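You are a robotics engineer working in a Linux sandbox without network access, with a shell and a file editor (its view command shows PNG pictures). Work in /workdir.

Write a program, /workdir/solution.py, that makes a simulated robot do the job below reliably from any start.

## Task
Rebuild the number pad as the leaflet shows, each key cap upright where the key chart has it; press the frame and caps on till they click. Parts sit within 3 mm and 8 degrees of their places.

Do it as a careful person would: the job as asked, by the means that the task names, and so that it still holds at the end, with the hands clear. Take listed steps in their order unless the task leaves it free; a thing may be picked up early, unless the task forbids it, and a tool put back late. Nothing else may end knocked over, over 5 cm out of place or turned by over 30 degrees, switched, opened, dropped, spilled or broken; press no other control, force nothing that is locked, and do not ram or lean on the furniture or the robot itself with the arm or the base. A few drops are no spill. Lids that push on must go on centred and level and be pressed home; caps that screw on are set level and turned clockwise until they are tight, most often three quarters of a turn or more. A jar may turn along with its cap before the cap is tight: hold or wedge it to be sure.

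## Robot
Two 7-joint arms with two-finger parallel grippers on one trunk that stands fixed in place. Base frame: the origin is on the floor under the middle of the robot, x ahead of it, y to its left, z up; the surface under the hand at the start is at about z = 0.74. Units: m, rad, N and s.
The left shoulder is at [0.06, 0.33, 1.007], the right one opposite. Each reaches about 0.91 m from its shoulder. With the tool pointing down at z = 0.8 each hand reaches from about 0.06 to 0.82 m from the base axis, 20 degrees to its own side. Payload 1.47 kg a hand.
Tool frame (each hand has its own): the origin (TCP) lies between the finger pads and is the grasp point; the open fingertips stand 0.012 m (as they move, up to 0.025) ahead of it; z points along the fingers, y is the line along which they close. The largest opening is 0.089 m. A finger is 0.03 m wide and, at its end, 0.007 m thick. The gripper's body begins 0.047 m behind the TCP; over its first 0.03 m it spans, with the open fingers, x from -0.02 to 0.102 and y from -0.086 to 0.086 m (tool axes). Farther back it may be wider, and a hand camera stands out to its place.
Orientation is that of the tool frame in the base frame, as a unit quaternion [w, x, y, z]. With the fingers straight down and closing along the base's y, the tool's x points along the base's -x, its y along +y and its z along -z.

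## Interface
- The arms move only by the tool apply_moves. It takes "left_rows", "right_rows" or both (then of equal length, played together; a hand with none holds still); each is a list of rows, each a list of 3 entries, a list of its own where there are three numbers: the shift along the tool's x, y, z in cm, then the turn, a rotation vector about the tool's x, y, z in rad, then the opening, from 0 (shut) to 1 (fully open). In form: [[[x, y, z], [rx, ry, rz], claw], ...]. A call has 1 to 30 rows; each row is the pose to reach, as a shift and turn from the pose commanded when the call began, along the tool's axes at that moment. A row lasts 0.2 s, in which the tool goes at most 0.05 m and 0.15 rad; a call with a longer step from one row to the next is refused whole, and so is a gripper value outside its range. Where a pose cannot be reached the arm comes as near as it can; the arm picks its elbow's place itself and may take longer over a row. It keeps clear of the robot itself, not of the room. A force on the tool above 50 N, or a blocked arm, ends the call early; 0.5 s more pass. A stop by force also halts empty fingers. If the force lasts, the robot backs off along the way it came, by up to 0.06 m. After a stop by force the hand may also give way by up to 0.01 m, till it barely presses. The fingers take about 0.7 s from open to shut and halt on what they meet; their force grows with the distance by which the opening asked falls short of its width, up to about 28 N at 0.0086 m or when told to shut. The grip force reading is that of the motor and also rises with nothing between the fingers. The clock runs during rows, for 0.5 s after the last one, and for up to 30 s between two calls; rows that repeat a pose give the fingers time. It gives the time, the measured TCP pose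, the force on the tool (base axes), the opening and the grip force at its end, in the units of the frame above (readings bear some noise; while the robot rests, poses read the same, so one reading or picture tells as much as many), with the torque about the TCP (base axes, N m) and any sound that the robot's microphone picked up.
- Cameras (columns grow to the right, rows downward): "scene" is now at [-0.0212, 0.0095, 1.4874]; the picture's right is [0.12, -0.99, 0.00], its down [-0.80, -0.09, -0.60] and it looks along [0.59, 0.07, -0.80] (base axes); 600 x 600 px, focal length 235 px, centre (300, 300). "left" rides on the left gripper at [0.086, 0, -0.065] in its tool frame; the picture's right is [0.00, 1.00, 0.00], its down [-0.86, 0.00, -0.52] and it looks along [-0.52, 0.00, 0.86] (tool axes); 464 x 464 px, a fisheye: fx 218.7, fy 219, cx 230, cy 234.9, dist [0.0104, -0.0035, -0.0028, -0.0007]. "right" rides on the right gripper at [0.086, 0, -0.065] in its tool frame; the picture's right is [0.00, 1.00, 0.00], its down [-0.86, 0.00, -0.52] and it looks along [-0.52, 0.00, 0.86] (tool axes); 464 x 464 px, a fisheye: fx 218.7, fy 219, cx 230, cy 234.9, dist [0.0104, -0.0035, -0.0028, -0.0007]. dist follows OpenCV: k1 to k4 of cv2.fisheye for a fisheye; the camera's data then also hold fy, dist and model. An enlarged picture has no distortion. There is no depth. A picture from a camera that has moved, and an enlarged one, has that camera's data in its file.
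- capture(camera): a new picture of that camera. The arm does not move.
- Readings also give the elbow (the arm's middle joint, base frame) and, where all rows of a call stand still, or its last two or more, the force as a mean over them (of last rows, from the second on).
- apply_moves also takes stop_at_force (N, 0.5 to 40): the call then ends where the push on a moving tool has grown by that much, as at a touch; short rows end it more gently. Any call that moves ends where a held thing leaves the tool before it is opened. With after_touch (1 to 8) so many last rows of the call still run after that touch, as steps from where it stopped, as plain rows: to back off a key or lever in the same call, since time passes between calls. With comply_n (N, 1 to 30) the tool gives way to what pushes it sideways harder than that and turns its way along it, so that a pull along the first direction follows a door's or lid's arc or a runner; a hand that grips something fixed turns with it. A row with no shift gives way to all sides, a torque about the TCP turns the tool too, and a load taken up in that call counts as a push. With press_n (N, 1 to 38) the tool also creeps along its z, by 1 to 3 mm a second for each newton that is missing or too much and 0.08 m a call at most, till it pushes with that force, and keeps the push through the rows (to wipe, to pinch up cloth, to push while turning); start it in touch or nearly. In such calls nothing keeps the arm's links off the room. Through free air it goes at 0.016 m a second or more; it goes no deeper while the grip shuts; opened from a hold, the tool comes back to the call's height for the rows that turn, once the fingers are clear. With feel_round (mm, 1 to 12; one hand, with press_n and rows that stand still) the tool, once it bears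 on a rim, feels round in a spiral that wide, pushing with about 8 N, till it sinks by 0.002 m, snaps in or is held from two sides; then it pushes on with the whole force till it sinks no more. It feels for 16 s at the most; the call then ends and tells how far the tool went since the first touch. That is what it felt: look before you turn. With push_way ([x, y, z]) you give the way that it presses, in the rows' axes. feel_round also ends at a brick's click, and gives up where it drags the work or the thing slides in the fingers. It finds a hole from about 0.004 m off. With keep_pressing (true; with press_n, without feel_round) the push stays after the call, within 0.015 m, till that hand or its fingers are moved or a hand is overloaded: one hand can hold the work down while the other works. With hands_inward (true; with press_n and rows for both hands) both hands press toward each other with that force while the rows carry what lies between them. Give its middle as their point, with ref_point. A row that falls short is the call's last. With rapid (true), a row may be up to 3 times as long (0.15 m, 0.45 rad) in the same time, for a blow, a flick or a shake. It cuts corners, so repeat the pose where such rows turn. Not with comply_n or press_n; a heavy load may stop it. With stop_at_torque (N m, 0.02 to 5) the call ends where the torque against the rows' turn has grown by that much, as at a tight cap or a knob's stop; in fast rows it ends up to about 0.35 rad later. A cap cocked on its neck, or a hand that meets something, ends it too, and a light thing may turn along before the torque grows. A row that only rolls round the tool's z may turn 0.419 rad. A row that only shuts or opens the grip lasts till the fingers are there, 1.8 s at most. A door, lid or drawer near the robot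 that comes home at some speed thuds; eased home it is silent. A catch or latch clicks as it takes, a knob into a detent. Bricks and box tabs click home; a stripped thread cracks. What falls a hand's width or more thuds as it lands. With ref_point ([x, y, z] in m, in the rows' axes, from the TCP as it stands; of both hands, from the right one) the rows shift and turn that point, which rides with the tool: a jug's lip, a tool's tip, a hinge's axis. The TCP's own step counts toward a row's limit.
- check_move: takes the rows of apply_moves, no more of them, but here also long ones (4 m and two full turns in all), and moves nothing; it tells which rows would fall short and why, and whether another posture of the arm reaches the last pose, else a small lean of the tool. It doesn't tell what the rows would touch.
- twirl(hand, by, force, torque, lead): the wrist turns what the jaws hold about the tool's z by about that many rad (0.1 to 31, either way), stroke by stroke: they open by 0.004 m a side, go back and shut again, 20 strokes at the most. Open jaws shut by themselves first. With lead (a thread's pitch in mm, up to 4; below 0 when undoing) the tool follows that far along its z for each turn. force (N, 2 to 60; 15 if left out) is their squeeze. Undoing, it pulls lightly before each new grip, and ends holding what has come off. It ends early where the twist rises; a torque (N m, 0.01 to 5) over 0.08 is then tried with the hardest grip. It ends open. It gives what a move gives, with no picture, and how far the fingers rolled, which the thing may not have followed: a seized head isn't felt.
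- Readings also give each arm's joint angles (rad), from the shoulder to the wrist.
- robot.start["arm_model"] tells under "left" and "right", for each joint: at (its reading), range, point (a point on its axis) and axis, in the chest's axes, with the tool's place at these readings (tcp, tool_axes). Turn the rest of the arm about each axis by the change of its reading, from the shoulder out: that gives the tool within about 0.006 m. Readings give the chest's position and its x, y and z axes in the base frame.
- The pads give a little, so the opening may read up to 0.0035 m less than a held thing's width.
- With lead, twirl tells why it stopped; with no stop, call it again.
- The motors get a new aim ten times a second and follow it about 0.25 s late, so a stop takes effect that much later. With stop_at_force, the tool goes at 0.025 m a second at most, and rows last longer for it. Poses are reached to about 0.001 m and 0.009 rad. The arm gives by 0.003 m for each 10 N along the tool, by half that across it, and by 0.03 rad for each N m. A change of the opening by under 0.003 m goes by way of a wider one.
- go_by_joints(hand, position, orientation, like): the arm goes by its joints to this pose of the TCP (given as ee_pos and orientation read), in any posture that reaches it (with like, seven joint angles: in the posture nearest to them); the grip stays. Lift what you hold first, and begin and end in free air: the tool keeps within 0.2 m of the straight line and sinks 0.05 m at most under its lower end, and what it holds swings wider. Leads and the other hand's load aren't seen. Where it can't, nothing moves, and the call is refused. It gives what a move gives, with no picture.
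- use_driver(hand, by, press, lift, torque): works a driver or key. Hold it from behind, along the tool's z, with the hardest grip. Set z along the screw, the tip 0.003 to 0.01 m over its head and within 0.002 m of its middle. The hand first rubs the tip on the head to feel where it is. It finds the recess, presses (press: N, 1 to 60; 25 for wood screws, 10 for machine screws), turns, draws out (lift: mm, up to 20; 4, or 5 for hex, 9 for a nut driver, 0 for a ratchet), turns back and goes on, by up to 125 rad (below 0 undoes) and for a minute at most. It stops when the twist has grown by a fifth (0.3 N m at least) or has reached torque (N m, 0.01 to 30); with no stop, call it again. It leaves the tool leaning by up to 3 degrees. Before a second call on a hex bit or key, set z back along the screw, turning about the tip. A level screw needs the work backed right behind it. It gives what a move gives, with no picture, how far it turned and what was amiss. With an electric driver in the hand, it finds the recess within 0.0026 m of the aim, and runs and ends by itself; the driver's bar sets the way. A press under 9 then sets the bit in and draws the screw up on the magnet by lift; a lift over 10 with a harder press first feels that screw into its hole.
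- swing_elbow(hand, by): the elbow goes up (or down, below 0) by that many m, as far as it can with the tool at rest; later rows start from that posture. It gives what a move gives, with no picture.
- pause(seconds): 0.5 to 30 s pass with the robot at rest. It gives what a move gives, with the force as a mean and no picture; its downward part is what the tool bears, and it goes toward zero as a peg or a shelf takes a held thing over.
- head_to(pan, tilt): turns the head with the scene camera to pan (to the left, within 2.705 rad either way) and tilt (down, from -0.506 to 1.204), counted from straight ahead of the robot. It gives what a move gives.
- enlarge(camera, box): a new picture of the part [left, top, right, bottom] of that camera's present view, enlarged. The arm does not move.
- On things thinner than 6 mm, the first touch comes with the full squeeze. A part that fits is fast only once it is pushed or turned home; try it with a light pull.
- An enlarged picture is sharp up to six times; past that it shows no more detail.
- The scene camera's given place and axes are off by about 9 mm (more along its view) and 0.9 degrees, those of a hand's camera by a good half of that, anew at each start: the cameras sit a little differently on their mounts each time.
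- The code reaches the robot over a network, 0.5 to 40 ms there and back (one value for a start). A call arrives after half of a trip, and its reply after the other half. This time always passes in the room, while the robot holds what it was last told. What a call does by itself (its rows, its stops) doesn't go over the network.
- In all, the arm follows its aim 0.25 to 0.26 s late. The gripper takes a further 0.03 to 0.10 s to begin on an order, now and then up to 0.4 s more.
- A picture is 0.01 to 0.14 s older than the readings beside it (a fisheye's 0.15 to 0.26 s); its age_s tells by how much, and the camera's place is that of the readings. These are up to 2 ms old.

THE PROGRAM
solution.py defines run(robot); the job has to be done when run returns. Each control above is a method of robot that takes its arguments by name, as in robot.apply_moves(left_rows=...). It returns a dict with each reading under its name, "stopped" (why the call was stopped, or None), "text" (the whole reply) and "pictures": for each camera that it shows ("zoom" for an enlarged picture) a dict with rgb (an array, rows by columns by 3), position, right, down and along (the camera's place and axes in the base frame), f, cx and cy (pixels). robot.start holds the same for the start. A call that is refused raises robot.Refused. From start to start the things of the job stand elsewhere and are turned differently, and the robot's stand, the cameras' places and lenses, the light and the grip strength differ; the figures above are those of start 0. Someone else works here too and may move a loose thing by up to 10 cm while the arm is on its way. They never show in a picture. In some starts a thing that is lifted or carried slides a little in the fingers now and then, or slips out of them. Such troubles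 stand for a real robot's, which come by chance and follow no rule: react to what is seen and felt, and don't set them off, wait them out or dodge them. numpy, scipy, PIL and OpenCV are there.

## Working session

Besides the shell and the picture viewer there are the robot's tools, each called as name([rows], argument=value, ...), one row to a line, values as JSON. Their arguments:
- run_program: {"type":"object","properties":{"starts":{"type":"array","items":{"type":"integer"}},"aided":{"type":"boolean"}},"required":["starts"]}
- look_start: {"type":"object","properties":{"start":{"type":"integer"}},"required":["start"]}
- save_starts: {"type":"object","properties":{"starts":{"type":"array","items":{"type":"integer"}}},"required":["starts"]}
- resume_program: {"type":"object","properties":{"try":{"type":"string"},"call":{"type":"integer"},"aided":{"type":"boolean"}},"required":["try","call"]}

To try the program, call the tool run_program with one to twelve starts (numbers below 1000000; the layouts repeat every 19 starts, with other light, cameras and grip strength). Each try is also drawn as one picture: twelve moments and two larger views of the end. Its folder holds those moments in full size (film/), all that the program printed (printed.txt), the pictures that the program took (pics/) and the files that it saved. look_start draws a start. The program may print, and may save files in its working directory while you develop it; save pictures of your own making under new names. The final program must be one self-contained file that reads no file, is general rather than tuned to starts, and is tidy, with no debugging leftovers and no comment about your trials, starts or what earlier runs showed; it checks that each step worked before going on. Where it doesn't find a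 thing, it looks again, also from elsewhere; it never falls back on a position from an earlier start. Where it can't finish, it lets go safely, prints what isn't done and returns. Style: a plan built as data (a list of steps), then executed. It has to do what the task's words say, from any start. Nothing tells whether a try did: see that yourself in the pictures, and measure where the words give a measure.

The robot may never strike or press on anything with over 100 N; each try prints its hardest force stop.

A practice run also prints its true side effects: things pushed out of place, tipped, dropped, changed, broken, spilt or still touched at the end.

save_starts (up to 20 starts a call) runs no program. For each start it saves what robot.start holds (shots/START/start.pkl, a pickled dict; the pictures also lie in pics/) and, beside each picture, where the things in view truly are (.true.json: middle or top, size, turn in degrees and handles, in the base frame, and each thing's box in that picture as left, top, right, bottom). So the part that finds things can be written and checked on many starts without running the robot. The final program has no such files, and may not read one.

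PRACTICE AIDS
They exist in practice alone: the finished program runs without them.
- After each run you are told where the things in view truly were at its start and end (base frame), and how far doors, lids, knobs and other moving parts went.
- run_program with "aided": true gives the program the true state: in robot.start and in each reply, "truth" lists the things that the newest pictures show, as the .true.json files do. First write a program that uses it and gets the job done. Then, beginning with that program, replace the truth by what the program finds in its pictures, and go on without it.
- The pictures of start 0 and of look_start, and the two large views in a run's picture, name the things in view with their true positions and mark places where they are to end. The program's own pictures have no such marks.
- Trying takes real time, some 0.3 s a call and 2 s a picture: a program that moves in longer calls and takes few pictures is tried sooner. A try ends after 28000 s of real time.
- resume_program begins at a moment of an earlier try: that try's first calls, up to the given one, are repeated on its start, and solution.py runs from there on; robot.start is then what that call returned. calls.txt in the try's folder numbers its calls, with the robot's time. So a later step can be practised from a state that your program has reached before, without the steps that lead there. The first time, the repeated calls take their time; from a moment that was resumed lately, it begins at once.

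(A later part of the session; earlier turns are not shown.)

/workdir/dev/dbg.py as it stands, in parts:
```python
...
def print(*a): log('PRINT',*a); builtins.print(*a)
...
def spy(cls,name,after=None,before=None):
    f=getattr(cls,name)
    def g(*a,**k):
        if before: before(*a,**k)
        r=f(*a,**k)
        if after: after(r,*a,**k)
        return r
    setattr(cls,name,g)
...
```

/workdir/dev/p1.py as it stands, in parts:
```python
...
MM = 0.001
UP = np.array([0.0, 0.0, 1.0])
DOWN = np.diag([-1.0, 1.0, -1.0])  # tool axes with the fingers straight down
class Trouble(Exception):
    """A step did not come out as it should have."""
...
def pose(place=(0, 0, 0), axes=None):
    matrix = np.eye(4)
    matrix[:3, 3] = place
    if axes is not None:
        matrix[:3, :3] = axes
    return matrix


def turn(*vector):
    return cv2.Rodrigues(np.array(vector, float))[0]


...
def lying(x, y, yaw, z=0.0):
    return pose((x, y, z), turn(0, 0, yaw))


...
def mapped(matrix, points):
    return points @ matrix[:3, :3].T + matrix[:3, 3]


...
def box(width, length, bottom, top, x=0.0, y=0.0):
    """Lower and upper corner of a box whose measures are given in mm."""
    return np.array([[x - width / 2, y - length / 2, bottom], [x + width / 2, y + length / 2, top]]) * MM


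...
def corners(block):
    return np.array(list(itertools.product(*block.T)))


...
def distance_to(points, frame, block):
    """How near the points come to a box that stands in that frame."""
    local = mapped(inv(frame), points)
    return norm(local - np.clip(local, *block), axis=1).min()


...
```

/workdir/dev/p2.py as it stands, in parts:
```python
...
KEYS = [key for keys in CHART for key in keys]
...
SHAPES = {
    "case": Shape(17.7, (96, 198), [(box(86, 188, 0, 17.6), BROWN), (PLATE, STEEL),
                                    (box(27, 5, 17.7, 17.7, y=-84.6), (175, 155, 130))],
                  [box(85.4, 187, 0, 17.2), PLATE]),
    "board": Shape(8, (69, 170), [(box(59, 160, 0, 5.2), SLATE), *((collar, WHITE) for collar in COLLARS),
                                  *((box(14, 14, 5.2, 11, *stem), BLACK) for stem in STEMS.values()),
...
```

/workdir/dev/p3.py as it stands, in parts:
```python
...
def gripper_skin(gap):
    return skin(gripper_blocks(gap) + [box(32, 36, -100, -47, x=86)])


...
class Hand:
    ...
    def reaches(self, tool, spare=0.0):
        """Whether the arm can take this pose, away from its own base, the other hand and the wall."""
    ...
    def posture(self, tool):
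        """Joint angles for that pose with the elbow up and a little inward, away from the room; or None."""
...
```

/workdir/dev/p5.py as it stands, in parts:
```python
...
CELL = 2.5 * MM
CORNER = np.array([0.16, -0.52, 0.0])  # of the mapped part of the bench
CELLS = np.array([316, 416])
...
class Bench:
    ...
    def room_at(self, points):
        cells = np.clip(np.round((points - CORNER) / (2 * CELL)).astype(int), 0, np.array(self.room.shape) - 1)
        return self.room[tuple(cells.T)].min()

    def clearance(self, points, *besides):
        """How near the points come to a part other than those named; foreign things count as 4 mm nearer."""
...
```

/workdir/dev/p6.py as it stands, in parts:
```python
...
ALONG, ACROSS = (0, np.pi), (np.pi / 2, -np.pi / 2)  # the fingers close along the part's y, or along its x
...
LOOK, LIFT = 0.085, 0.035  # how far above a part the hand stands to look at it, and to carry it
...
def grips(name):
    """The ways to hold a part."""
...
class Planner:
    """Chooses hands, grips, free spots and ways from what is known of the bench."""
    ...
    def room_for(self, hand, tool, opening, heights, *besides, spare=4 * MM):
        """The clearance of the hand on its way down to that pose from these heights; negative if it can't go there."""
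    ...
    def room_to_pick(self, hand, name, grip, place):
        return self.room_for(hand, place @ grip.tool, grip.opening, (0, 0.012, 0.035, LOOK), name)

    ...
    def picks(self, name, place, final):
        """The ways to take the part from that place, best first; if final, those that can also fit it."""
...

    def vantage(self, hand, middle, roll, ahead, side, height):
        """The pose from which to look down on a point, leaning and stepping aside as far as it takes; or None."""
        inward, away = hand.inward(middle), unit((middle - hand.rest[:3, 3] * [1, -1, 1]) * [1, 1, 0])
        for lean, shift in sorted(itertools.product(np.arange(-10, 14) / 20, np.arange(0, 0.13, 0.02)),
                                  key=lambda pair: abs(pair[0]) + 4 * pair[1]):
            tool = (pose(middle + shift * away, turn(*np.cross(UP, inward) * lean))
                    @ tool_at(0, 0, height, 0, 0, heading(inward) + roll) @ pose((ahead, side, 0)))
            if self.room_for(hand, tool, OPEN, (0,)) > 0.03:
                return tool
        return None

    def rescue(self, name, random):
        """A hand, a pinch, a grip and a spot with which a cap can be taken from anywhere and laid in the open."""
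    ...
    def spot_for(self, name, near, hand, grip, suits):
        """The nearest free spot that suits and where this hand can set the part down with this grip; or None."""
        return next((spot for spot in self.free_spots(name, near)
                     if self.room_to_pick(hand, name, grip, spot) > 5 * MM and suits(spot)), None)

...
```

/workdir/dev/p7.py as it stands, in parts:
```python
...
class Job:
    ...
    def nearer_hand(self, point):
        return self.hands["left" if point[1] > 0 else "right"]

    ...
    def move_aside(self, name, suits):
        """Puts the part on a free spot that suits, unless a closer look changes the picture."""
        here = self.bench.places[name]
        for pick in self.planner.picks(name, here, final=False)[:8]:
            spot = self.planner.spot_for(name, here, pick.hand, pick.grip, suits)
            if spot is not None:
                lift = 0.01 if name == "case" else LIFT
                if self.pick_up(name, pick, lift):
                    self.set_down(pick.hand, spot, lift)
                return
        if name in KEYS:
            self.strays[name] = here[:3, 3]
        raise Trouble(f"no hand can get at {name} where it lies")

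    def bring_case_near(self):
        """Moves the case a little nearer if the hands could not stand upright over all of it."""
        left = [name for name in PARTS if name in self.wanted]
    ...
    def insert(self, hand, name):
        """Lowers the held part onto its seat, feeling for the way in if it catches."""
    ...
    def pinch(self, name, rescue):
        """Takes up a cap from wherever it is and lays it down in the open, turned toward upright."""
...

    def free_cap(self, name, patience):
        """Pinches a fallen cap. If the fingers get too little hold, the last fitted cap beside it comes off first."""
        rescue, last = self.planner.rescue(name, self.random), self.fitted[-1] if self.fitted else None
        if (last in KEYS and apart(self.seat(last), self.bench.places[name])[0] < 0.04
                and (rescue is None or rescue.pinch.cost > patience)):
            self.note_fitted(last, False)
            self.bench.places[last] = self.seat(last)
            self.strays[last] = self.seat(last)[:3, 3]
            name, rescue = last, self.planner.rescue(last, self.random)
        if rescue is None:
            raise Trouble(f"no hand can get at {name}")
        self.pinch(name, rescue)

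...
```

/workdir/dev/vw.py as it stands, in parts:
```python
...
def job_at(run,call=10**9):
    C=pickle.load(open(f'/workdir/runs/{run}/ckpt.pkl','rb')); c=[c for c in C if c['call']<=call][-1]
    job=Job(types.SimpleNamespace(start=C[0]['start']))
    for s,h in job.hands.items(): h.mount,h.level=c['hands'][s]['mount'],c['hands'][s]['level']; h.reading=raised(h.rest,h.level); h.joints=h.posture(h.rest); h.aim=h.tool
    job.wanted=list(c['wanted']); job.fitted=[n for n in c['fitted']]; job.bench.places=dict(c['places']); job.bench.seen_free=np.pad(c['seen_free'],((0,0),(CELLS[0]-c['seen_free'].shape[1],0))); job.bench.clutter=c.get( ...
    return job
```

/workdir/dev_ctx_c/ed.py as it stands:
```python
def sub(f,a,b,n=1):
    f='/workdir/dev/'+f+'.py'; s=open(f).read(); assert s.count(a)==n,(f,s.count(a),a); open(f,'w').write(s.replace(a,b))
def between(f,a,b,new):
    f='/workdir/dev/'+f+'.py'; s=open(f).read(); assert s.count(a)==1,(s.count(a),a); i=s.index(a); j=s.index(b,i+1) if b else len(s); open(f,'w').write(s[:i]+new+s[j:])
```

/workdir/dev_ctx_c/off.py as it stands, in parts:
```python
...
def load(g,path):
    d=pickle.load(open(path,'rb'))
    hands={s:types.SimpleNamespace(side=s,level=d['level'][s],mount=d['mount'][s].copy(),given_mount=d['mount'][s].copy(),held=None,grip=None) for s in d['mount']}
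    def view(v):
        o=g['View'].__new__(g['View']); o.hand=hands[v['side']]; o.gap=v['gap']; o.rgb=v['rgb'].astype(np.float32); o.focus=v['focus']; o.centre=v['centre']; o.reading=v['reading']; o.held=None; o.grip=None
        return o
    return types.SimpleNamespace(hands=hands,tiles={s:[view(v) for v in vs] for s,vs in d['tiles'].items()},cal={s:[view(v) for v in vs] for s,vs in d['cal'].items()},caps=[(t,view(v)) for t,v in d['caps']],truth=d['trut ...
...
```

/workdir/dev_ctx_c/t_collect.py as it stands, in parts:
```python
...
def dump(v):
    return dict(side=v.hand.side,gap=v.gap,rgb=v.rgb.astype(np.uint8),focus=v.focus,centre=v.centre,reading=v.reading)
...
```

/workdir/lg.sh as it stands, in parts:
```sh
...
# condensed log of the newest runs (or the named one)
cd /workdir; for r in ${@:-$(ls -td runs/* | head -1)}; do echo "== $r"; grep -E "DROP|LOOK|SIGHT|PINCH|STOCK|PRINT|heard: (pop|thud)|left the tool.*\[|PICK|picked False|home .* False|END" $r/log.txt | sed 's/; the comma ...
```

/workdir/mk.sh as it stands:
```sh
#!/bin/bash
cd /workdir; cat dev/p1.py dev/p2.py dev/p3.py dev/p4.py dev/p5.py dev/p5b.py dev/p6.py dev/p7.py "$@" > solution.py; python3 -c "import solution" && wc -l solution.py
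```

```bash
cd /workdir/dev && cat > /tmp/mc.py <<'E'
import sys; sys.path.insert(0,'/workdir/dev')
from vw import *
import time
runs=['031_start69','031_start70','031_start71','031_start72','031_start73','031_start74','031_start75','031_start76','031_start77','031_start78','026_start60','026_start61','026_start62','026_start63','026_start64','026_start65','026_start66','026_start67','026_start68']
part=int(sys.argv[1]); rng=np.random.default_rng(part); out=[]
for run in runs[part::2]:
    C=pickle.load(open(f'/workdir/runs/{run}/ckpt.pkl','rb'))
    call=[c['call'] for c in C if c['where'][:2]==('fetch','7')][0]
    job=job_at(run,call); b=job.bench; n=bad=0; t=time.time()
    for k in range(78):
        name=KEYS[k%13]; old=b.places[name]
        for _ in range(50):
            a,r=rng.uniform(0,2*np.pi),rng.uniform(0.04,0.1)
            P=pose([r*np.cos(a),r*np.sin(a),0])@old
            pts=mapped(P,SHAPES[name].skin); cells=np.round((pts[:,:2]-CORNER[:2])/CELL).astype(int)
            if (cells<0).any() or (cells>=CELLS).any() or not b.seen_free[cells[:,1],cells[:,0]].all(): continue
            if min(distance_to(pts,q,b.shapes[m].bounds) for m,q in b.places.items() if m!=name)>4*MM: break
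        else: continue
        b.places[name]=P; n+=1
        ok=any(job.planner.room_to_pick(h,name,g_,P)>1.5*MM for g_ in grips(name) for h in job.hands.values())
        if not ok:
            bad+=1; out.append((run,call,name,P))
            print('  ',run,name,P[:2,3]*1000,'room %.0f'%(b.room_at(pts)*1000),'part %.0f'%(1000*min(distance_to(pts,q,b.shapes[m].bounds) for m,q in b.places.items() if m!=name)))
        b.places[name]=old
    print(run,bad,'of',n,'%.0fs'%(time.time()-t),flush=True)
pickle.dump(out,open(f'/tmp/mc{part}.pkl','wb'))
E
export OMP_NUM_THREADS=1 OPENBLAS_NUM_THREADS=1; (timeout 500 python3 /tmp/mc.py 0 > /tmp/mc0.txt 2>&1 & timeout 500 python3 /tmp/mc.py 1 > /tmp/mc1.txt 2>&1; wait); cat /tmp/mc0.txt /tmp/mc1.txt
```

```text
   031_start69 6 [506.25  47.19] room 318 part 10
   031_start69 DEL [817.44  14.79] room 8 part 64
   031_start69 DEL [825.24   7.63] room 2 part 72
   031_start69 7 [738.82  63.31] room 88 part 11
031_start69 4 of 78 8s
   031_start71 1 [ 762.02 -135.79] room 8 part 105
   031_start71 1 [ 761.89 -153.64] room 8 part 91
031_start71 2 of 78 4s
   031_start73 1 [769.09  45.49] room 2 part 79
   031_start73 2 [ 751.5  -159.42] room 8 part 56
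   031_start73 5 [517.43  -3.1 ] room 248 part 8
   031_start73 3 [ 744.85 -191.31] room 12 part 60
031_start73 4 of 78 17s
   031_start75 6 [758.02 174.7 ] room 8 part 77
   031_start75 DEL [758.7   -7.55] room 8 part 97
031_start75 2 of 78 7s
   031_start77 8 [ 781.77 -243.18] room 2 part 52
   031_start77 9 [886.06 -58.21] room 18 part 118
   031_start77 0 [805.43   8.14] room 2 part 42
   031_start77 9 [885.33 -83.26] room 42 part 117
   031_start77 5 [833.25 -71.06] room 32 part 19
031_start77 5 of 78 10s
   026_start60 9 [ 857.33 -146.9 ] room 8 part 12
   026_start60 5 [849.17 -97.3 ] room 33 part 22
   026_start60 9 [827.94 -61.37] room 33 part 5
   026_start60 + [847.56 115.27] room 8 part 12
   026_start60 5 [840.74 -67.45] room 18 part 44
026_start60 5 of 78 4s
   026_start62 2 [ 749.81 -151.09] room 8 part 28
   026_start62 3 [546.68 112.71] room 218 part 10
026_start62 2 of 78 17s
   026_start64 4 [ 514.1  -398.84] room 18 part 101
   026_start64 8 [758.57   3.46] room 12 part 46
   026_start64 5 [766.34  29.1 ] room 2 part 66
   026_start64 0 [611.14 -84.64] room 158 part 5
   026_start64 8 [766.03  -3.42] room 2 part 55
026_start64 5 of 78 13s
   026_start66 2 [400.73 -71.54] room 346 part 8
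   026_start66 2 [394.78 -72.91] room 354 part 10
   026_start66 1 [ 635.78 -439.91] room 8 part 240
026_start66 3 of 78 12s
   026_start68 + [793.63 -47.63] room 2 part 77
   026_start68 + [768.07  -8.29] room 8 part 78
   026_start68 9 [770.35 197.37] room 8 part 145
   026_start68 + [771.6 -40.7] room 2 part 61
   026_start68 9 [766.82  75.12] room 8 part 64
   026_start68 + [772.38  81.54] room 2 part 37
026_start68 6 of 78 9s
   031_start70 2 [ 739.92 -213.69] room 2 part 94
   031_start70 + [729.04  -8.85] room 12 part 16
031_start70 2 of 78 6s
   031_start72 + [486.04 -33.78] room 264 part 8
   031_start72 2 [740.05 248.98] room 12 part 169
031_start72 2 of 78 12s
   031_start74 9 [864.67  85.27] room 8 part 144
   031_start74 7 [ 855.39 -342.88] room 8 part 162
031_start74 2 of 78 5s
   031_start76 9 [749.85 -22.25] room 18 part 41
   031_start76 6 [744.89  77.73] room 23 part 21
   031_start76 9 [766.1  -80.08] room 12 part 58
   031_start76 9 [816.79 -76.83] room 18 part 103
   031_start76 0 [ 723.5  -191.67] room 5 part 46
   031_start76 9 [ 731.65 -156.22] room -2 part 21
   031_start76 2 [ 730.05 -165.51] room 2 part 27
   031_start76 6 [762.55 233.66] room 2 part 154
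   031_start76 2 [736.33 -94.78] room 12 part 11
031_start76 9 of 78 9s
   031_start78 6 [ 527.58 -423.92] room 18 part 63
   031_start78 6 [ 463.34 -447.24] room -2 part 116
   031_start78 3 [ 549.66 -439.75] room 2 part 85
   031_start78 3 [ 597.77 -429.34] room 12 part 112
031_start78 4 of 78 9s
   026_start61 7 [757.96  40.34] room 12 part 57
   026_start61 7 [654.64 -73.05] room 118 part 7
026_start61 2 of 78 13s
   026_start63 3 [534.71 -45.18] room 283 part 7
   026_start63 1 [ 786.88 -176.31] room 8 part 105
026_start63 2 of 78 15s
   026_start65 + [584.15 -18.72] room 186 part 10
   026_start65 5 [529.78 -13.39] room 238 part 8
   026_start65 + [620.63  -9.27] room 153 part 4
   026_start65 1 [793.31 -21.58] room 2 part 64
026_start65 4 of 78 20s
   026_start67 7 [ 801.44 -190.49] room 2 part 23
   026_start67 2 [798.53  89.26] room 8 part 142
   026_start67 7 [ 843.12 -118.13] room -2 part 104
026_start67 3 of 78 4s
```

```bash
cd /workdir/dev && cat > /tmp/mc2.py <<'E'
import sys; sys.path.insert(0,'/workdir/dev')
from vw import *
import time
def tug(self,name,need=0):
    place=self.bench.places[name]; top=mapped(place,UP*SHAPES[name].face); best=None
    for lean in (0,0.3,0.45,0.6,0.75,0.9):
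      for way in np.radians([180,160,200,140,220,120,240,90,270,60,300,0]):
        way_=np.array([np.cos(way),np.sin(way),0]); end=pose(way_*0.04)@place
        if min(self.bench.clearance(mapped(pose(way_*by)@place,SHAPES[name].skin),name) for by in (0.01,0.02,0.03,0.04))<min(2*MM,self.bench.clearance(mapped(place,SHAPES[name].skin),name)-MM): continue
        if self.bench.clearance(mapped(end,SHAPES[name].skin),name)<0.012: continue
        for roll in (*ACROSS,*ALONG):
            axes=turn(*np.cross(UP,way_)*lean)@turn(0,0,way+roll)@DOWN
            tips=corners(box(30,14,23.7,23.7))@axes.T
            edge=tips[tips[:,2]<tips[:,2].min()+1e-4].mean(0)
            tool=pose(top-edge-way_*2*MM,axes)
            for hand in self.hands:
                room=min(self.room_for(hand,tool,0,(0,0.02,LOOK),name),self.room_for(hand,pose(way_*0.04)@tool,0,(0,0.03),name))
                if room>need: return 'lean %.2f way %.0f roll %.1f %s room %.0f j6 %.2f'%(lean,np.degrees(way),roll,hand.side,room*1000,hand.posture(tool)[5])
    return None
part=int(sys.argv[1]); jobs={}
for run,call,name,P in pickle.load(open(f'/tmp/mc{part}.pkl','rb')):
    job=jobs.get(run) or jobs.setdefault(run,job_at(run,call)); b=job.bench; old=b.places[name]; b.places[name]=P
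    t=time.time(); r=job.planner.rescue(name,job.random); t1=time.time(); d=tug(job.planner,name); t2=time.time()
    hand=job.nearer_hand(P[:3,3]); nv=sum(job.planner.vantage(hand,P[:3,3],roll,0,0,0.12) is not None for roll in (-2.3,-0.8,0.8,2.3))
    print(run[-2:],name,np.round(P[:2,3]*1000),'views',nv,'pinch',r and round(r.pinch.cost,1),'| tug',d,'%.0fs'%(t2-t1),flush=True)
    b.places[name]=old
E
export OMP_NUM_THREADS=1 OPENBLAS_NUM_THREADS=1; (timeout 550 python3 /tmp/mc2.py 0 > /tmp/mc0.txt 2>&1 & timeout 550 python3 /tmp/mc2.py 1 > /tmp/mc1.txt 2>&1; wait); cat /tmp/mc0.txt /tmp/mc1.txt
```

```text
69 6 [506.  47.] views 4 pinch 3.2 | tug lean 0.00 way 180 roll 1.6 left room 6 j6 0.71 0s
69 DEL [817.  15.] views 4 pinch 7.5 | tug lean 0.60 way 200 roll 1.6 right room 3 j6 0.49 1s
69 DEL [825.   8.] views 4 pinch 32.5 | tug None 2s
69 7 [739.  63.] views 4 pinch 4.3 | tug lean 0.30 way 90 roll 1.6 left room 7 j6 1.19 0s
71 1 [ 762. -136.] views 4 pinch 5.8 | tug lean 0.45 way 180 roll 1.6 right room 1 j6 0.41 1s
71 1 [ 762. -154.] views 4 pinch 4.7 | tug lean 0.45 way 180 roll 1.6 right room 1 j6 0.40 1s
73 1 [769.  45.] views 2 pinch 6.8 | tug None 3s
73 2 [ 751. -159.] views 4 pinch 4.5 | tug lean 0.30 way 240 roll 1.6 right room 1 j6 0.92 0s
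73 5 [517.  -3.] views 4 pinch 3.4 | tug lean 0.00 way 180 roll 1.6 left room 4 j6 0.79 0s
73 3 [ 745. -191.] views 4 pinch 3.8 | tug lean 0.45 way 180 roll 1.6 right room 5 j6 0.34 1s
75 6 [758. 175.] views 4 pinch 5.3 | tug lean 0.45 way 180 roll 1.6 left room 1 j6 0.38 1s
75 DEL [759.  -8.] views 4 pinch 5.9 | tug lean 0.45 way 180 roll 1.6 left room 1 j6 0.61 0s
77 8 [ 782. -243.] views 4 pinch 5.3 | tug lean 0.90 way 180 roll 1.6 right room 2 j6 -0.46 2s
77 9 [886. -58.] views 0 pinch None | tug None 0s
77 0 [805.   8.] views 4 pinch 10.2 | tug lean 0.60 way 180 roll 1.6 left room 3 j6 0.46 0s
77 9 [885. -83.] views 0 pinch 15.5 | tug None 0s
77 5 [833. -71.] views 4 pinch 5.8 | tug lean 0.60 way 180 roll 1.6 right room 16 j6 0.43 0s
60 9 [ 857. -147.] views 4 pinch 5.4 | tug lean 0.60 way 220 roll 1.6 right room 3 j6 0.74 0s
60 5 [849. -97.] views 4 pinch 5.4 | tug lean 0.60 way 180 roll 1.6 right room 13 j6 0.46 0s
60 9 [828. -61.] views 4 pinch 5.9 | tug lean 0.60 way 220 roll 1.6 right room 4 j6 0.64 0s
60 + [848. 115.] views 4 pinch 8.6 | tug None 0s
60 5 [841. -67.] views 4 pinch 5.4 | tug lean 0.60 way 180 roll 1.6 right room 14 j6 0.47 0s
62 2 [ 750. -151.] views 4 pinch 5.1 | tug lean 0.75 way 160 roll 1.6 left room 1 j6 0.24 1s
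62 3 [547. 113.] views 4 pinch 3.0 | tug lean 0.00 way 180 roll 1.6 left room 6 j6 0.72 0s
64 4 [ 514. -399.] views 0 pinch 4.0 | tug lean 0.60 way 90 roll 1.6 right room 8 j6 0.74 2s
64 8 [759.   3.] views 4 pinch 4.5 | tug lean 0.45 way 160 roll 1.6 left room 3 j6 0.54 0s
64 5 [766.  29.] views 4 pinch 6.8 | tug lean 0.45 way 180 roll 1.6 left room 1 j6 0.56 0s
64 0 [611. -85.] views 4 pinch 3.4 | tug lean 0.00 way 270 roll -1.6 right room 3 j6 0.88 0s
64 8 [766.  -3.] views 3 pinch 15.4 | tug None 4s
66 2 [401. -72.] views 4 pinch 3.4 | tug lean 0.00 way 200 roll 1.6 left room 2 j6 0.71 0s
66 2 [395. -73.] views 4 pinch 3.1 | tug lean 0.00 way 180 roll 1.6 left room 6 j6 0.70 0s
66 1 [ 636. -440.] views 0 pinch 5.7 | tug lean 0.75 way 90 roll 1.6 right room 8 j6 0.84 2s
68 + [794. -48.] views 1 pinch None | tug None 2s
68 + [768.  -8.] views 4 pinch 8.4 | tug lean 0.60 way 180 roll 1.6 left room 3 j6 0.37 1s
68 9 [770. 197.] views 4 pinch 4.1 | tug lean 0.45 way 180 roll 1.6 left room 1 j6 0.40 1s
68 + [772. -41.] views 3 pinch 4.2 | tug lean 0.60 way 220 roll 1.6 right room 1 j6 0.52 2s
68 9 [767.  75.] views 4 pinch 4.5 | tug None 3s
68 + [772.  82.] views 4 pinch 4.2 | tug None 2s
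70 2 [ 740. -214.] views 4 pinch 5.4 | tug lean 0.75 way 160 roll 1.6 right room 1 j6 0.11 2s
70 + [729.  -9.] views 4 pinch 7.2 | tug lean 0.45 way 200 roll 1.6 left room 1 j6 0.72 0s
72 + [486. -34.] views 4 pinch 3.7 | tug lean 0.00 way 220 roll 1.6 left room 0 j6 0.78 0s
72 2 [740. 249.] views 4 pinch 2.8 | tug lean 0.45 way 180 roll 1.6 left room 8 j6 0.33 1s
74 9 [865.  85.] views 4 pinch 5.9 | tug lean 0.75 way 180 roll 1.6 left room 8 j6 0.26 0s
74 7 [ 855. -343.] views 4 pinch None | tug lean 0.90 way 180 roll 0.0 right room 2 j6 0.16 1s
76 9 [750. -22.] views 4 pinch 4.0 | tug lean 0.45 way 200 roll 1.6 left room 5 j6 0.84 0s
76 6 [745.  78.] views 4 pinch 4.0 | tug lean 0.30 way 140 roll -1.6 left room 3 j6 0.78 0s
76 9 [766. -80.] views 2 pinch 16.0 | tug lean 0.60 way 180 roll 1.6 left room 3 j6 0.56 1s
76 9 [817. -77.] views 0 pinch None | tug None 1s
76 0 [ 723. -192.] views 4 pinch 6.2 | tug lean 0.45 way 160 roll 1.6 right room 1 j6 0.35 1s
76 9 [ 732. -156.] views 4 pinch 4.5 | tug None 0s
76 2 [ 730. -166.] views 4 pinch 4.9 | tug lean 0.90 way 120 roll 0.0 left room 1 j6 0.57 1s
76 6 [763. 234.] views 4 pinch 4.5 | tug None 3s
76 2 [736. -95.] views 4 pinch 4.1 | tug lean 0.30 way 220 roll 1.6 right room 1 j6 0.75 0s
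78 6 [ 528. -424.] views 0 pinch 3.8 | tug lean 0.60 way 90 roll 1.6 right room 8 j6 0.71 1s
78 6 [ 463. -447.] views 0 pinch None | tug None 1s
78 3 [ 550. -440.] views 0 pinch None | tug None 1s
78 3 [ 598. -429.] views 0 pinch 5.3 | tug lean 0.75 way 120 roll 1.6 right room 3 j6 0.51 1s
61 7 [758.  40.] views 4 pinch 5.0 | tug lean 0.45 way 180 roll 1.6 left room 3 j6 0.51 1s
61 7 [655. -73.] views 4 pinch 6.5 | tug lean 0.00 way 200 roll 1.6 right room 3 j6 1.00 0s
63 3 [535. -45.] views 4 pinch 3.0 | tug lean 0.00 way 270 roll 1.6 left room 3 j6 0.87 0s
63 1 [ 787. -176.] views 4 pinch 4.0 | tug lean 0.45 way 180 roll 1.6 right room 3 j6 0.45 1s
65 + [584. -19.] views 4 pinch 8.0 | tug lean 0.00 way 180 roll 1.6 left room 8 j6 0.94 0s
65 5 [530. -13.] views 4 pinch 3.1 | tug lean 0.00 way 220 roll 1.6 left room 2 j6 0.83 0s
65 + [621.  -9.] views 4 pinch 13.7 | tug None 0s
65 1 [793. -22.] views 1 pinch None | tug None 2s
67 7 [ 801. -190.] views 4 pinch 7.1 | tug lean 0.90 way 140 roll 0.0 right room 3 j6 0.58 0s
67 2 [799.  89.] views 4 pinch 6.3 | tug lean 0.45 way 180 roll 1.6 left room 3 j6 0.57 0s
67 7 [ 843. -118.] views 2 pinch None | tug None 0s
```

```bash
cd /workdir/dev && cat > /tmp/mc3.py <<'E'
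import sys; sys.path.insert(0,'/workdir/dev')
from vw import *
import time
runs=['031_start69','031_start70','031_start71','031_start72','031_start73','031_start74','031_start75','031_start76','031_start77','031_start78','026_start60','026_start61','026_start62','026_start63','026_start64','026_start65','026_start66','026_start67','026_start68']
part=int(sys.argv[1]); rng=np.random.default_rng(part); out=[]
for run in runs[part::2]:
  C=pickle.load(open(f'/workdir/runs/{run}/ckpt.pkl','rb')); line=run
  for name in ('board','frame'):
    call=[c['call'] for c in C if c['where'][:2]==('fetch',name)][0]
    job=job_at(run,call); b=job.bench; n=bad=0; t=time.time(); old=b.places[name]; notes=[]
    for k in range(16):
        for _ in range(80):
            a,r=rng.uniform(0,2*np.pi),rng.uniform(0.04,0.1)
            P=pose([r*np.cos(a),r*np.sin(a),0])@old
            pts=mapped(P,SHAPES[name].skin); cells=np.round((pts[:,:2]-CORNER[:2])/CELL).astype(int)
            if (cells<0).any() or (cells>=CELLS).any() or b.room_at(pts)<4*MM: continue
            gap=min(min(distance_to(pts,q,b.shapes[m].bounds),distance_to(mapped(q,b.shapes[m].skin),P,SHAPES[name].bounds)) for m,q in b.places.items() if m!=name)
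            if gap>4*MM: break
        else: continue
        b.places[name]=P; n+=1
        ok=any(job.planner.room_to_pick(h,name,g_,P)>1.5*MM for g_ in grips(name) for h in job.hands.values())
        if not ok:
            bad+=1; out.append((run,call,name,P)); notes.append('(%.0f,%.0f r%.0f p%.0f)'%(*P[:2,3]*1000,b.room_at(pts)*1000,gap*1000))
        b.places[name]=old
    line+=f' | {name} {bad}/{n} '+' '.join(notes[:3])
  print(line,flush=True)
pickle.dump(out,open(f'/tmp/mcb{part}.pkl','wb'))
E
export OMP_NUM_THREADS=1 OPENBLAS_NUM_THREADS=1; (timeout 550 python3 /tmp/mc3.py 0 > /tmp/mc0.txt 2>&1 & timeout 550 python3 /tmp/mc3.py 1 > /tmp/mc1.txt 2>&1; wait); cat /tmp/mc0.txt /tmp/mc1.txt
```

```text
031_start69 | board 0/16  | frame 0/16 
031_start71 | board 0/16  | frame 0/16 
031_start73 | board 0/16  | frame 0/16 
031_start75 | board 0/16  | frame 0/16 
031_start77 | board 0/16  | frame 0/16 
026_start60 | board 4/16 (665,133 r122 p9) (658,131 r128 p7) (659,134 r128 p10) | frame 0/16 
026_start62 | board 0/16  | frame 0/16 
026_start64 | board 0/16  | frame 0/16 
026_start66 | board 0/16  | frame 0/16 
026_start68 | board 1/16 (607,222 r98 p5) | frame 1/16 (575,350 r8 p191)
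031_start70 | board 1/16 (568,135 r104 p4) | frame 0/16 
031_start72 | board 1/16 (608,57 r88 p7) | frame 0/16 
031_start74 | board 2/16 (628,89 r173 p5) (630,96 r173 p12) | frame 0/16 
031_start76 | board 0/16  | frame 0/16 
031_start78 | board 0/16  | frame 0/16 
026_start61 | board 3/16 (540,75 r159 p11) (663,72 r38 p9) (651,72 r52 p9) | frame 0/16 
026_start63 | board 1/16 (695,159 r52 p7) | frame 0/16 
026_start65 | board 0/16  | frame 0/16 
026_start67 | board 0/16  | frame 0/16 
```

```bash
cd /workdir/dev && cat > /tmp/nook.py <<'E'
import sys; sys.path.insert(0,'/workdir/dev')
from vw import *
run='031_start76'
C=pickle.load(open(f'/workdir/runs/{run}/ckpt.pkl','rb')); call=[c['call'] for c in C if c['where'][:2]==('fetch','9')][0]
job=job_at(run,call); b=job.bench; P=lying(0.806,-0.077,np.radians(36)); b.places['9']=P
print('rescue',job.planner.rescue('9',job.random))
r=b.room[:,:,0]; 
for y in np.arange(-0.125,-0.03,0.005): print('%.0f'%(y*1000),''.join('%3d'%(min(99,b.room_at(np.array([[x,y,0.005]]))*1000)) for x in np.arange(0.75,0.87,0.005)))
for lean in (0.5,0.75,0.9,1.0,1.1,1.2):
  best=[]
  for way in np.radians(range(150,215,5)):
    w=np.array([np.cos(way),np.sin(way),0])
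    for roll in (0,np.pi):
      axes=turn(*np.cross(UP,w)*lean)@turn(0,0,way+roll)@DOWN
      tips=corners(box(30,14,24.7,24.7))@axes.T; edge=tips[tips[:,2]<tips[:,2].min()+1e-4].mean(0)
      tool=pose(P[:3,3]+UP*0.002+w*0.004-edge,axes)
      for h in job.hands.values():
        j=h.posture(tool)
        if j is not None: best.append((round(b.clearance(mapped(tool,gripper_skin(0.03)),'9')*1000,1),round(np.degrees(way)),round(roll,1),h.side,h.reaches(tool),round(j[5],2),round(mapped(tool,gripper_skin(0.03)[gripper_skin(0.03)[:,2]<-0.02])[:,2].min()*1000)))
  print(lean,[tuple(map(str,x)) for x in sorted(best,reverse=True)[:2]])
E
python3 /tmp/nook.py
```

```text
rescue None
-125  -2 -2 -2 -2 -2 -2 -2 -2 -2 -2 -2 -2 -2 -2 -2 -2 -2 -2 -2 -2 -2 -2 -2 -2
-120  -2 -2 -2 -2 -2 -2 -2 -2 -2 -2 -2 -2 -2 -2 -2 -2 -2 -2 -2 -2 -2 -2 -2 -2
-115   2 -2 -2 -2 -2 -2 -2 -2 -2 -2 -2 -2 -2 -2 -2 -2 -2 -2 -2 -2 -2 -2 -2 -2
-110   2 -2 -2 -2 -2 -2 -2 -2 -2 -2 -2 -2 -2 -2 -2 -2 -2 -2 -2 -2 -2 -2 -2 -2
-105   4  2  2  2  2  2  2  2  2  2  2  2  2  2  2  2  2  2  2  2  2  2  2  2
-100   8  7  7  7  7  7  7  7  7  7  7  7  7  7  7  7  7  7  7  7  7  7  7  7
-95  13 12 12 12 12 12 12 12 12 12 12 12 12 12 12 12 12 12 12 12 12 12 12 12
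-90  18 17 17 17 17 17 17 17 17 17 17 17 17 17 17 17 17 17 17 17 17 17 17 17
-85  22 22 22 22 22 22 22 22 22 22 22 22 22 22 22 22 22 22 22 22 22 22 22 22
-80  27 27 27 27 27 27 27 27 27 27 27 27 27 27 27 27 27 27 27 27 27 27 27 27
-75  32 32 32 31 29 27 27 27 27 27 27 27 27 27 27 27 27 27 27 27 27 27 27 27
-70  36 32 29 26 24 22 22 22 22 22 22 22 22 22 22 22 22 22 22 22 22 22 22 22
-65  33 29 25 22 19 18 17 17 17 17 17 17 17 17 17 17 17 17 17 17 17 17 17 17
-60  31 26 22 18 15 13 12 12 12 12 12 12 12 12 12 12 12 12 12 12 12 12 12 12
-55  29 24 19 15 11  8  7  7  7  7  7  7  7  7  7  7  7  7  7  7  7  7  7  7
-50  27 22 18 13  8  4  2  2  2  2  2  2  2  2  2  2  2  2  2  2  2  2  2  2
-45  27 22 17 12  7  2 -2 -2 -2 -2 -2 -2 -2 -2 -2 -2 -2 -2 -2 -2 -2 -2 -2 -2
-40  27 22 17 12  7  2 -2 -2 -2 -2 -2 -2 -2 -2 -2 -2 -2 -2 -2 -2 -2 -2 -2 -2
-35  27 22 17 12  7  2 -2 -2 -2 -2 -2 -2 -2 -2 -2 -2 -2 -2 -2 -2 -2 -2 -2 -2
0.5 [('-6.5', '210', '3.1', 'right', 'True', '0.59', '23'), ('-6.5', '210', '0', 'right', 'True', '0.59', '42')]
0.75 [('-6.5', '210', '3.1', 'right', 'True', '0.37', '-5'), ('-6.5', '210', '0', 'right', 'True', '0.37', '34')]
0.9 [('-6.5', '210', '3.1', 'right', 'True', '0.37', '-22'), ('-6.5', '210', '0', 'right', 'True', '0.37', '29')]
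1.0 [('-6.5', '210', '3.1', 'right', 'True', '0.42', '-32'), ('-6.5', '210', '0', 'right', 'True', '0.42', '25')]
1.1 [('-6.5', '210', '3.1', 'right', 'True', '0.52', '-43'), ('-6.5', '210', '0', 'right', 'True', '0.52', '21')]
1.2 [('-6.5', '210', '3.1', 'right', 'True', '0.64', '-53'), ('-6.5', '210', '0', 'right', 'True', '0.64', '15')]
```

```bash
cd /workdir/dev && cat > /tmp/mc4.py <<'E'
import sys; sys.path.insert(0,'/workdir/dev')
from vw import *
for part in (0,1):
  for run,call,name,P in pickle.load(open(f'/tmp/mcb{part}.pkl','rb')):
    job=job_at(run,call); b=job.bench; b.places[name]=P; out=[]
    for other in list(b.places):
        if other==name or norm(b.places[other][:2,3]-P[:2,3])>0.2: continue
        q=b.places.pop(other); ok=bool(job.planner.picks(name,P,False)); b.places[other]=q
        if ok: out.append((other,bool(job.planner.picks(other,q,False))))
    print(run,name,out)
E
python3 /tmp/mc4.py; sed -n 278,292p p7.py; grep -h "not where it was" ../runs/*/printed.txt | sed 's/.*: //' | sort | uniq -c | sort -rn | head -20
```

```text
026_start60 board [('case', False)]
026_start60 board [('case', False)]
026_start60 board [('case', True)]
026_start60 board [('case', False)]
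026_start68 board [('frame', True)]
026_start68 frame []
031_start70 board [('case', False)]
031_start72 board [('case', True)]
031_start74 board [('case', False)]
031_start74 board [('case', True)]
026_start61 board [('case', True)]
026_start61 board [('case', True)]
026_start61 board [('case', True)]
026_start63 board [('frame', True)]

    def bring_case_near(self):
        """Moves the case a little nearer if the hands could not stand upright over all of it."""
        left = [name for name in PARTS if name in self.wanted]
        for _ in range(8):
            if self.planner.workable(self.bench.places["case"], left, 3 * MM):
                return
            goal = next((spot for spot in self.planner.free_spots("case", self.bench.places["case"], *KEYS)
                         if self.planner.workable(spot, left, 10 * MM)), None)
            if goal is None:
                break

            def gap(name, place):
                return distance_to(mapped(place, SHAPES[name].skin), goal, SHAPES["case"].bounds)

      6 case is not where it was.
      4 7 is not where it was.
      3 9 is not where it was.
      2 frame is not where it was.
      2 4 is not where it was.
      2 0 is not where it was.
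      1 the pad is not where it was.
      1 ENTER is not where it was.
      1 8 is not where it was.
      1 5 is not where it was.
      1 + is not where it was.
```

```bash
cd /workdir/dev && python3 - <<'E'
from ed import *
sub('p7','''        """Puts the part on a free spot that suits, unless a closer look changes the picture."""
        here = self.bench.places[name]
        for pick in self.planner.picks(name, here, final=False)[:8]:
''','''        """Puts the part on a free spot that suits, unless a closer look changes the picture.

        Where there is no room for a square grip, a cap is pinched out and a larger part has its neighbour moved.
        """
        here = self.bench.places[name]
        picks = self.planner.picks(name, here, final=False)
        for pick in picks[:8]:
''')
sub('p7','''        if name in KEYS:
            self.strays[name] = here[:3, 3]
        raise Trouble(f"no hand can get at {name} where it lies")
''','''        if name in KEYS:
            self.free_cap(name)
        elif not picks and (neighbour := self.planner.in_the_way(name)):
            self.move_aside(neighbour, lambda spot: True)
        raise Trouble(f"there was no room to take {name} from where it lay")
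''')
sub('p7','def free_cap(self, name, patience):','def free_cap(self, name, patience=20):')
sub('p7','"""Pinches a fallen cap. If the fingers get too little hold, the last fitted cap beside it comes off first."""','"""Pinches a cap. If the fingers get too little hold, the last fitted cap beside it comes off first."""')
sub('p6','''    def vantage(self, hand''','''    def in_the_way(self, name):
        """A part that can be taken, and without which this one could be; or None."""
        places = self.bench.places
        for other in [other for other in places if other != name]:
            place = places.pop(other)
            freed = self.picks(name, places[name], final=False)
            places[other] = place
            if freed and self.picks(other, place, final=False):
                return other
        return None

    def vantage(self, hand''')
E
cat > /tmp/mc5.py <<'E'
import sys; sys.path.insert(0,'/workdir/dev')
from vw import *
import time
for part in (0,1):
  for run,call,name,P in pickle.load(open(f'/tmp/mcb{part}.pkl','rb')):
    job=job_at(run,call); b=job.bench; b.places[name]=P; t=time.time()
    o=job.planner.in_the_way(name); dt=time.time()-t; res=None
    if o:
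        for pick in job.planner.picks(o,b.places[o],False)[:8]:
            s=job.planner.spot_for(o,b.places[o],pick.hand,pick.grip,lambda s:True)
            if s is not None:
                d=norm((s-b.places[o])[:2,3]); b.places[o]=s; res=('moved %.0f mm'%(d*1000),len(job.planner.picks(name,P,False))); break
    print(run,name,o,res,'%.1fs'%dt)
E
python3 /tmp/mc5.py
cat > /tmp/block.py <<'E'

# harness: no square grip for the caps nearest to the leaflets while they lie where they were first seen
FIRST={}; SHIFTED=[False]
_picks=Planner.picks
def _blocked(self,name,place,final):
    if name in ('7','9','ENTER','DEL','6') and name in self.bench.places:
        first=FIRST.setdefault(name,self.bench.places[name])
        if norm((first-place)[:2,3])<0.008 and self.bench.room_at(mapped(first,SHAPES[name].skin))<0.06: return []
    if name=='board' and not SHIFTED[0] and 'frame' in self.bench.places: return []
    return _picks(self,name,place,final)
Planner.picks=_blocked
spy(Job,'set_down',after=lambda r,*a:SHIFTED.__setitem__(0,True))
E
cd /workdir && ./mk.sh dev/dbg.py /tmp/block.py
```

```text
026_start60 board None None 5.4s
026_start60 board None None 6.5s
026_start60 board case ('moved 14 mm', 46) 1.2s
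026_start60 board None None 8.4s
026_start68 board frame ('moved 18 mm', 48) 1.4s
026_start68 frame None None 4.9s
031_start70 board None None 9.5s
031_start72 board case ('moved 247 mm', 114) 1.4s
031_start74 board None None 11.3s
031_start74 board case ('moved 10 mm', 87) 9.1s
026_start61 board case ('moved 11 mm', 124) 1.3s
026_start61 board case ('moved 11 mm', 59) 0.9s
026_start61 board case ('moved 11 mm', 68) 1.1s
026_start63 board frame ('moved 16 mm', 31) 0.6s
1890 solution.py
```

run_program(starts=[93,100], aided=true)

```text
start 93: the program ran to its end; ended at 1313 s after 1022 calls; force stops 0; side effects: none; picture: runs/038_start93/film.png
truly, at the start (base frame, m): keypad case middle [0.687, 0.015, 0.753], turned -88.0 degrees; switch board middle [0.693, 0.113, 0.746], turned -88.0 degrees; top frame middle [0.706, 0.223, 0.752], turned -92.0 degrees; key cap middle [0.818, -0.267, 0.746], turned 77.0 degrees; key cap middle [0.729, -0.212, 0.746], turned 135.0 degrees; key cap middle [0.823, 0.034, 0.746], turned 170.0 degrees; key cap middle [0.6, -0.066, 0.746], turned -51.0 degrees; key cap middle [0.663, -0.289, 0.746], turned 47.0 degrees; key cap middle [0.586, -0.11, 0.746], turned 90.0 degrees; key cap middle [0.745, -0.091, 0.746], turned -80.0 degrees; key cap middle [0.585, -0.182, 0.746], turned 74.0 degrees; key cap middle [0.739, -0.131, 0.746], turned 69.0 degrees; key cap middle [0.639, -0.066, 0.746], turned -8.0 degrees; key cap middle [0.538, -0.004, 0.746], turned 114.0 degrees; key cap middle [0.812, -0.08, 0.746], turned -46.0 degrees; key cap middle [0.66, -0.182, 0.746], turned 127.0 degrees
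truly, at the end (base frame, m): keypad case middle [0.612, 0.005, 0.753], turned -91.0 degrees; switch board middle [0.611, 0.005, 0.763], turned -91.0 degrees; top frame middle [0.612, 0.005, 0.771], turned -91.0 degrees; key cap middle [0.67, 0.023, 0.778], turned -91.0 degrees; key cap middle [0.669, 0.004, 0.778], turned -92.0 degrees; key cap middle [0.669, -0.016, 0.778], turned -91.0 degrees; key cap middle [0.64, 0.024, 0.778], turned -91.0 degrees; key cap middle [0.64, 0.004, 0.778], turned -91.0 degrees; key cap middle [0.639, -0.015, 0.778], turned -91.0 degrees; key cap middle [0.611, 0.024, 0.778], turned -91.0 degrees; key cap middle [0.61, 0.005, 0.778], turned -91.0 degrees; key cap middle [0.61, -0.015, 0.778], turned -91.0 degrees; key cap middle [0.581, 0.025, 0.778], turned -91.0 degrees; key cap middle [0.581, 0.006, 0.778], turned -91.0 degrees; key cap middle [0.58, -0.014, 0.778], turned -92.0 degrees; key cap middle [0.551, 0.006, 0.778], turned -91.0 degrees
Trouble while trying to press on the cap 7: there was no room to take 7 from where it lay.
Trouble while trying to press on the cap 9: there was no room to take 9 from where it lay.
Trouble while trying to press on the cap DEL: there was no room to take DEL from where it lay.
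The number pad is rebuilt.

start 100: the program ran to its end; ended at 1560 s after 1177 calls; force stops 0; side effects: none; picture: runs/038_start100/film.png
truly, at the start (base frame, m): keypad case middle [0.6, 0.05, 0.753], turned -84.0 degrees; switch board middle [0.596, 0.165, 0.746], turned -87.0 degrees; top frame middle [0.526, 0.303, 0.752], turned 112.0 degrees; key cap middle [0.711, -0.185, 0.746], turned -22.0 degrees; key cap middle [0.435, -0.012, 0.746], turned -61.0 degrees; key cap middle [0.388, -0.02, 0.746], turned -38.0 degrees; key cap middle [0.389, 0.095, 0.746], turned 169.0 degrees; key cap middle [0.615, -0.103, 0.746], turned 129.0 degrees; key cap middle [0.499, -0.098, 0.746], turned 94.0 degrees; key cap middle [0.566, -0.228, 0.746], turned -116.0 degrees; key cap middle [0.659, -0.134, 0.746], turned -117.0 degrees; key cap middle [0.464, 0.093, 0.746], turned -29.0 degrees; key cap middle [0.57, -0.132, 0.746], turned 105.0 degrees; key cap middle [0.552, -0.069, 0.746], turned 8.0 degrees; key cap middle [0.633, -0.049, 0.746], turned 88.0 degrees; key cap middle [0.687, 0.273, 0.746], turned -149.0 degrees
truly, at the end (base frame, m): keypad case middle [0.604, 0.061, 0.753], turned -84.0 degrees; switch board middle [0.604, 0.061, 0.763], turned -84.0 degrees; top frame middle [0.604, 0.061, 0.771], turned -84.0 degrees; key cap middle [0.66, 0.087, 0.778], turned -84.0 degrees; key cap middle [0.662, 0.067, 0.778], turned -84.0 degrees; key cap middle [0.664, 0.048, 0.778], turned -86.0 degrees; key cap middle [0.63, 0.083, 0.778], turned -83.0 degrees; key cap middle [0.633, 0.064, 0.778], turned -83.0 degrees; key cap middle [0.635, 0.044, 0.778], turned -84.0 degrees; key cap middle [0.601, 0.08, 0.778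], turned -83.0 degrees; key cap middle [0.603, 0.061, 0.778], turned -84.0 degrees; key cap middle [0.606, 0.041, 0.778], turned -84.0 degrees; key cap middle [0.572, 0.077, 0.778], turned -84.0 degrees; key cap middle [0.574, 0.057, 0.778], turned -84.0 degrees; key cap middle [0.576, 0.038, 0.778], turned -83.0 degrees; key cap middle [0.545, 0.054, 0.778], turned -83.0 degrees
Trouble while trying to set the switch board on the case's pegs: there was no room to take board from where it lay.
Trouble while trying to press on the cap 7: there was no room to take 7 from where it lay.
Trouble while trying to press on the cap 7: there was no room to take 7 from where it lay.
Trouble while trying to press on the cap 7: there was no room to take 7 from where it lay.
Trouble while trying to press on the cap 7: there was no room to take 7 from where it lay.
Trouble while trying to press on the cap 7: there was no room to take 7 from where it lay.
Trouble while trying to press on the cap 7: there was no room to take 7 from where it lay.
The number pad is rebuilt.
```

```bash
cd /workdir && grep -E "PINCH|STOCK|PRINT|set down|STOP|heard|END|PICK 7|LOOK|SIGHT" runs/038_start100/log.txt | sed 's/; the commanded pose.*one//' | cut -c1-190 | sed -n '1,60p' | grep -v "heard: snap"; echo; grep -E "PINCH|END" runs/038_start93/log.txt | cut -c1-160
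```

```text
  26.9 #19   STOCK missing [] odd []
  38.9 #25     apply_moves STOP stopped in row 18 (left hand): the force on the tool changed by as much as was asked; the commanded pose now l []
  55.1 #36     apply_moves STOP stopped in row 19 (right hand): the force on the tool changed by as much as was asked; the commanded pose now  []
 170.9 #123   STOCK missing [] odd [[357.0, 511.0]]
 195.2 #141   set down [530. 300.]
 200.4 #144     apply_moves STOP stopped in row 7 (left hand): the force on the tool changed by as much as was asked; the commanded pose now li []
 204.1 #148 PRINT Trouble while trying to set the switch board on the case's pegs: there was no room to take board from where it lay.
 260.4 #185   STOCK missing [] odd [[572.0, 386.0]]
 293.4 #214     apply_moves STOP stopped in row 9 (left hand): the force on the tool changed by as much as was asked; the commanded pose now li []
 351.1 #255   PINCH 7 right cost 2.8 open 28 lean 0.00 lay 0.00 then tilt 0 spot [ 710. -190.]
 373.5 #271   set down [ 710. -190.]
 382.4 #278 PRINT Trouble while trying to press on the cap 7: there was no room to take 7 from where it lay.
 442.5 #318   STOCK missing [] odd [[592.0, 386.0]]
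 452.0 #324   PINCH 7 right cost 2.8 open 28 lean 0.00 lay 0.00 then tilt 0 spot [ 710. -190.]
 473.5 #338   set down [ 710. -190.]
 481.8 #345 PRINT Trouble while trying to press on the cap 7: there was no room to take 7 from where it lay.
 545.7 #384   STOCK missing [] odd []
 554.7 #390   PINCH 7 right cost 2.8 open 28 lean 0.00 lay 0.00 then tilt 0 spot [ 710. -190.]
 574.4 #403   set down [ 710. -190.]
 582.9 #410 PRINT Trouble while trying to press on the cap 7: there was no room to take 7 from where it lay.
 658.8 #450   STOCK missing [] odd []
 667.5 #456   PINCH 7 right cost 2.8 open 28 lean 0.00 lay 0.00 then tilt 0 spot [ 710. -190.]
 687.5 #469   set down [ 710. -190.]
 696.0 #476 PRINT Trouble while trying to press on the cap 7: there was no room to take 7 from where it lay.
 759.5 #515   STOCK missing [] odd []
 768.1 #521   PINCH 7 right cost 2.8 open 28 lean 0.00 lay 0.00 then tilt 0 spot [ 710. -190.]
 789.3 #536   set down [ 710. -190.]
 797.8 #543 PRINT Trouble while trying to press on the cap 7: there was no room to take 7 from where it lay.
 861.5 #582   STOCK missing [] odd []
 871.0 #588   PINCH 7 right cost 2.8 open 28 lean 0.00 lay 0.00 then tilt 0 spot [ 710. -190.]
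 894.4 #603 PRINT Trouble while trying to press on the cap 7: there was no room to take 7 from where it lay.
 958.4 #644   STOCK missing [] odd []
 967.1 #650 PICK 7 right cost 2.3 rank 0.0 stage [698.8 -99.4]
 997.4 #665   set down [ 540. -180.]
1004.9 #669     apply_moves STOP stopped in row 6 (right hand): the force on the tool changed by as much as was asked; the commanded pose now l []
1009.7 #673 PICK 7 left cost 2.5 rank 0.0 final [ 540. -180.]
1048.3 #704     apply_moves STOP stopped in row 9 (left hand): the force on the tool changed by as much as was asked; the commanded pose now li []
1088.1 #741     apply_moves STOP stopped in row 9 (left hand): the force on the tool changed by as much as was asked; the commanded pose now li []
1128.5 #779     apply_moves STOP stopped in row 10 (left hand): the force on the tool changed by as much as was asked; the commanded pose now l []
1421.9 #1043     apply_moves STOP stopped in row 12 (right hand): the force on the tool changed by as much as was asked; the commanded pose now  []
1498.7 #1113     apply_moves STOP stopped in row 12 (right hand): the force on the tool changed by as much as was asked; the commanded pose now  []
1559.9 #1177 PRINT The number pad is rebuilt.
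1559.9 #1177 END real 2612

 396.1 #280   PINCH 7 right cost 4.4 open 31 lean -0.25 lay -0.20 then tilt 3 spot [ 620. -240.]
 636.0 #441   PINCH 9 left cost 4.5 open 28 lean 0.50 lay 0.45 then tilt 3 spot [690. 100.]
1144.4 #866   PINCH DEL right cost 4.4 open 28 lean 0.50 lay 0.45 then tilt 3 spot [ 700. -130.]
1312.8 #1022 END real 2208
```

```bash
cd /workdir && ./mk.sh && awk 'length>120' solution.py | head; grep -n -E "truth|open\(|pickle|imwrite|\.save\(|chaos|dbg|FIRST|harness" solution.py | head; diff backup/solution_037.py solution.py; cp solution.py backup/solution_039.py
```

```text
1796 solution.py
1054a1055,1065
>     def in_the_way(self, name):
>         """A part that can be taken, and without which this one could be; or None."""
>         places = self.bench.places
>         for other in [other for other in places if other != name]:
>             place = places.pop(other)
>             freed = self.picks(name, places[name], final=False)
>             places[other] = place
>             if freed and self.picks(other, place, final=False):
>                 return other
>         return None
> 
1437c1448,1451
<         """Puts the part on a free spot that suits, unless a closer look changes the picture."""
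---
>         """Puts the part on a free spot that suits, unless a closer look changes the picture.
> 
>         Where there is no room for a square grip, a cap is pinched out and a larger part has its neighbour moved.
>         """
1439c1453,1454
<         for pick in self.planner.picks(name, here, final=False)[:8]:
---
>         picks = self.planner.picks(name, here, final=False)
>         for pick in picks[:8]:
1447,1448c1462,1465
<             self.strays[name] = here[:3, 3]
<         raise Trouble(f"no hand can get at {name} where it lies")
---
>             self.free_cap(name)
>         elif not picks and (neighbour := self.planner.in_the_way(name)):
>             self.move_aside(neighbour, lambda spot: True)
>         raise Trouble(f"there was no room to take {name} from where it lay")
1671,1672c1688,1689
<     def free_cap(self, name, patience):
<         """Pinches a fallen cap. If the fingers get too little hold, the last fitted cap beside it comes off first."""
---
>     def free_cap(self, name, patience=20):
>         """Pinches a cap. If the fingers get too little hold, the last fitted cap beside it comes off first."""
```

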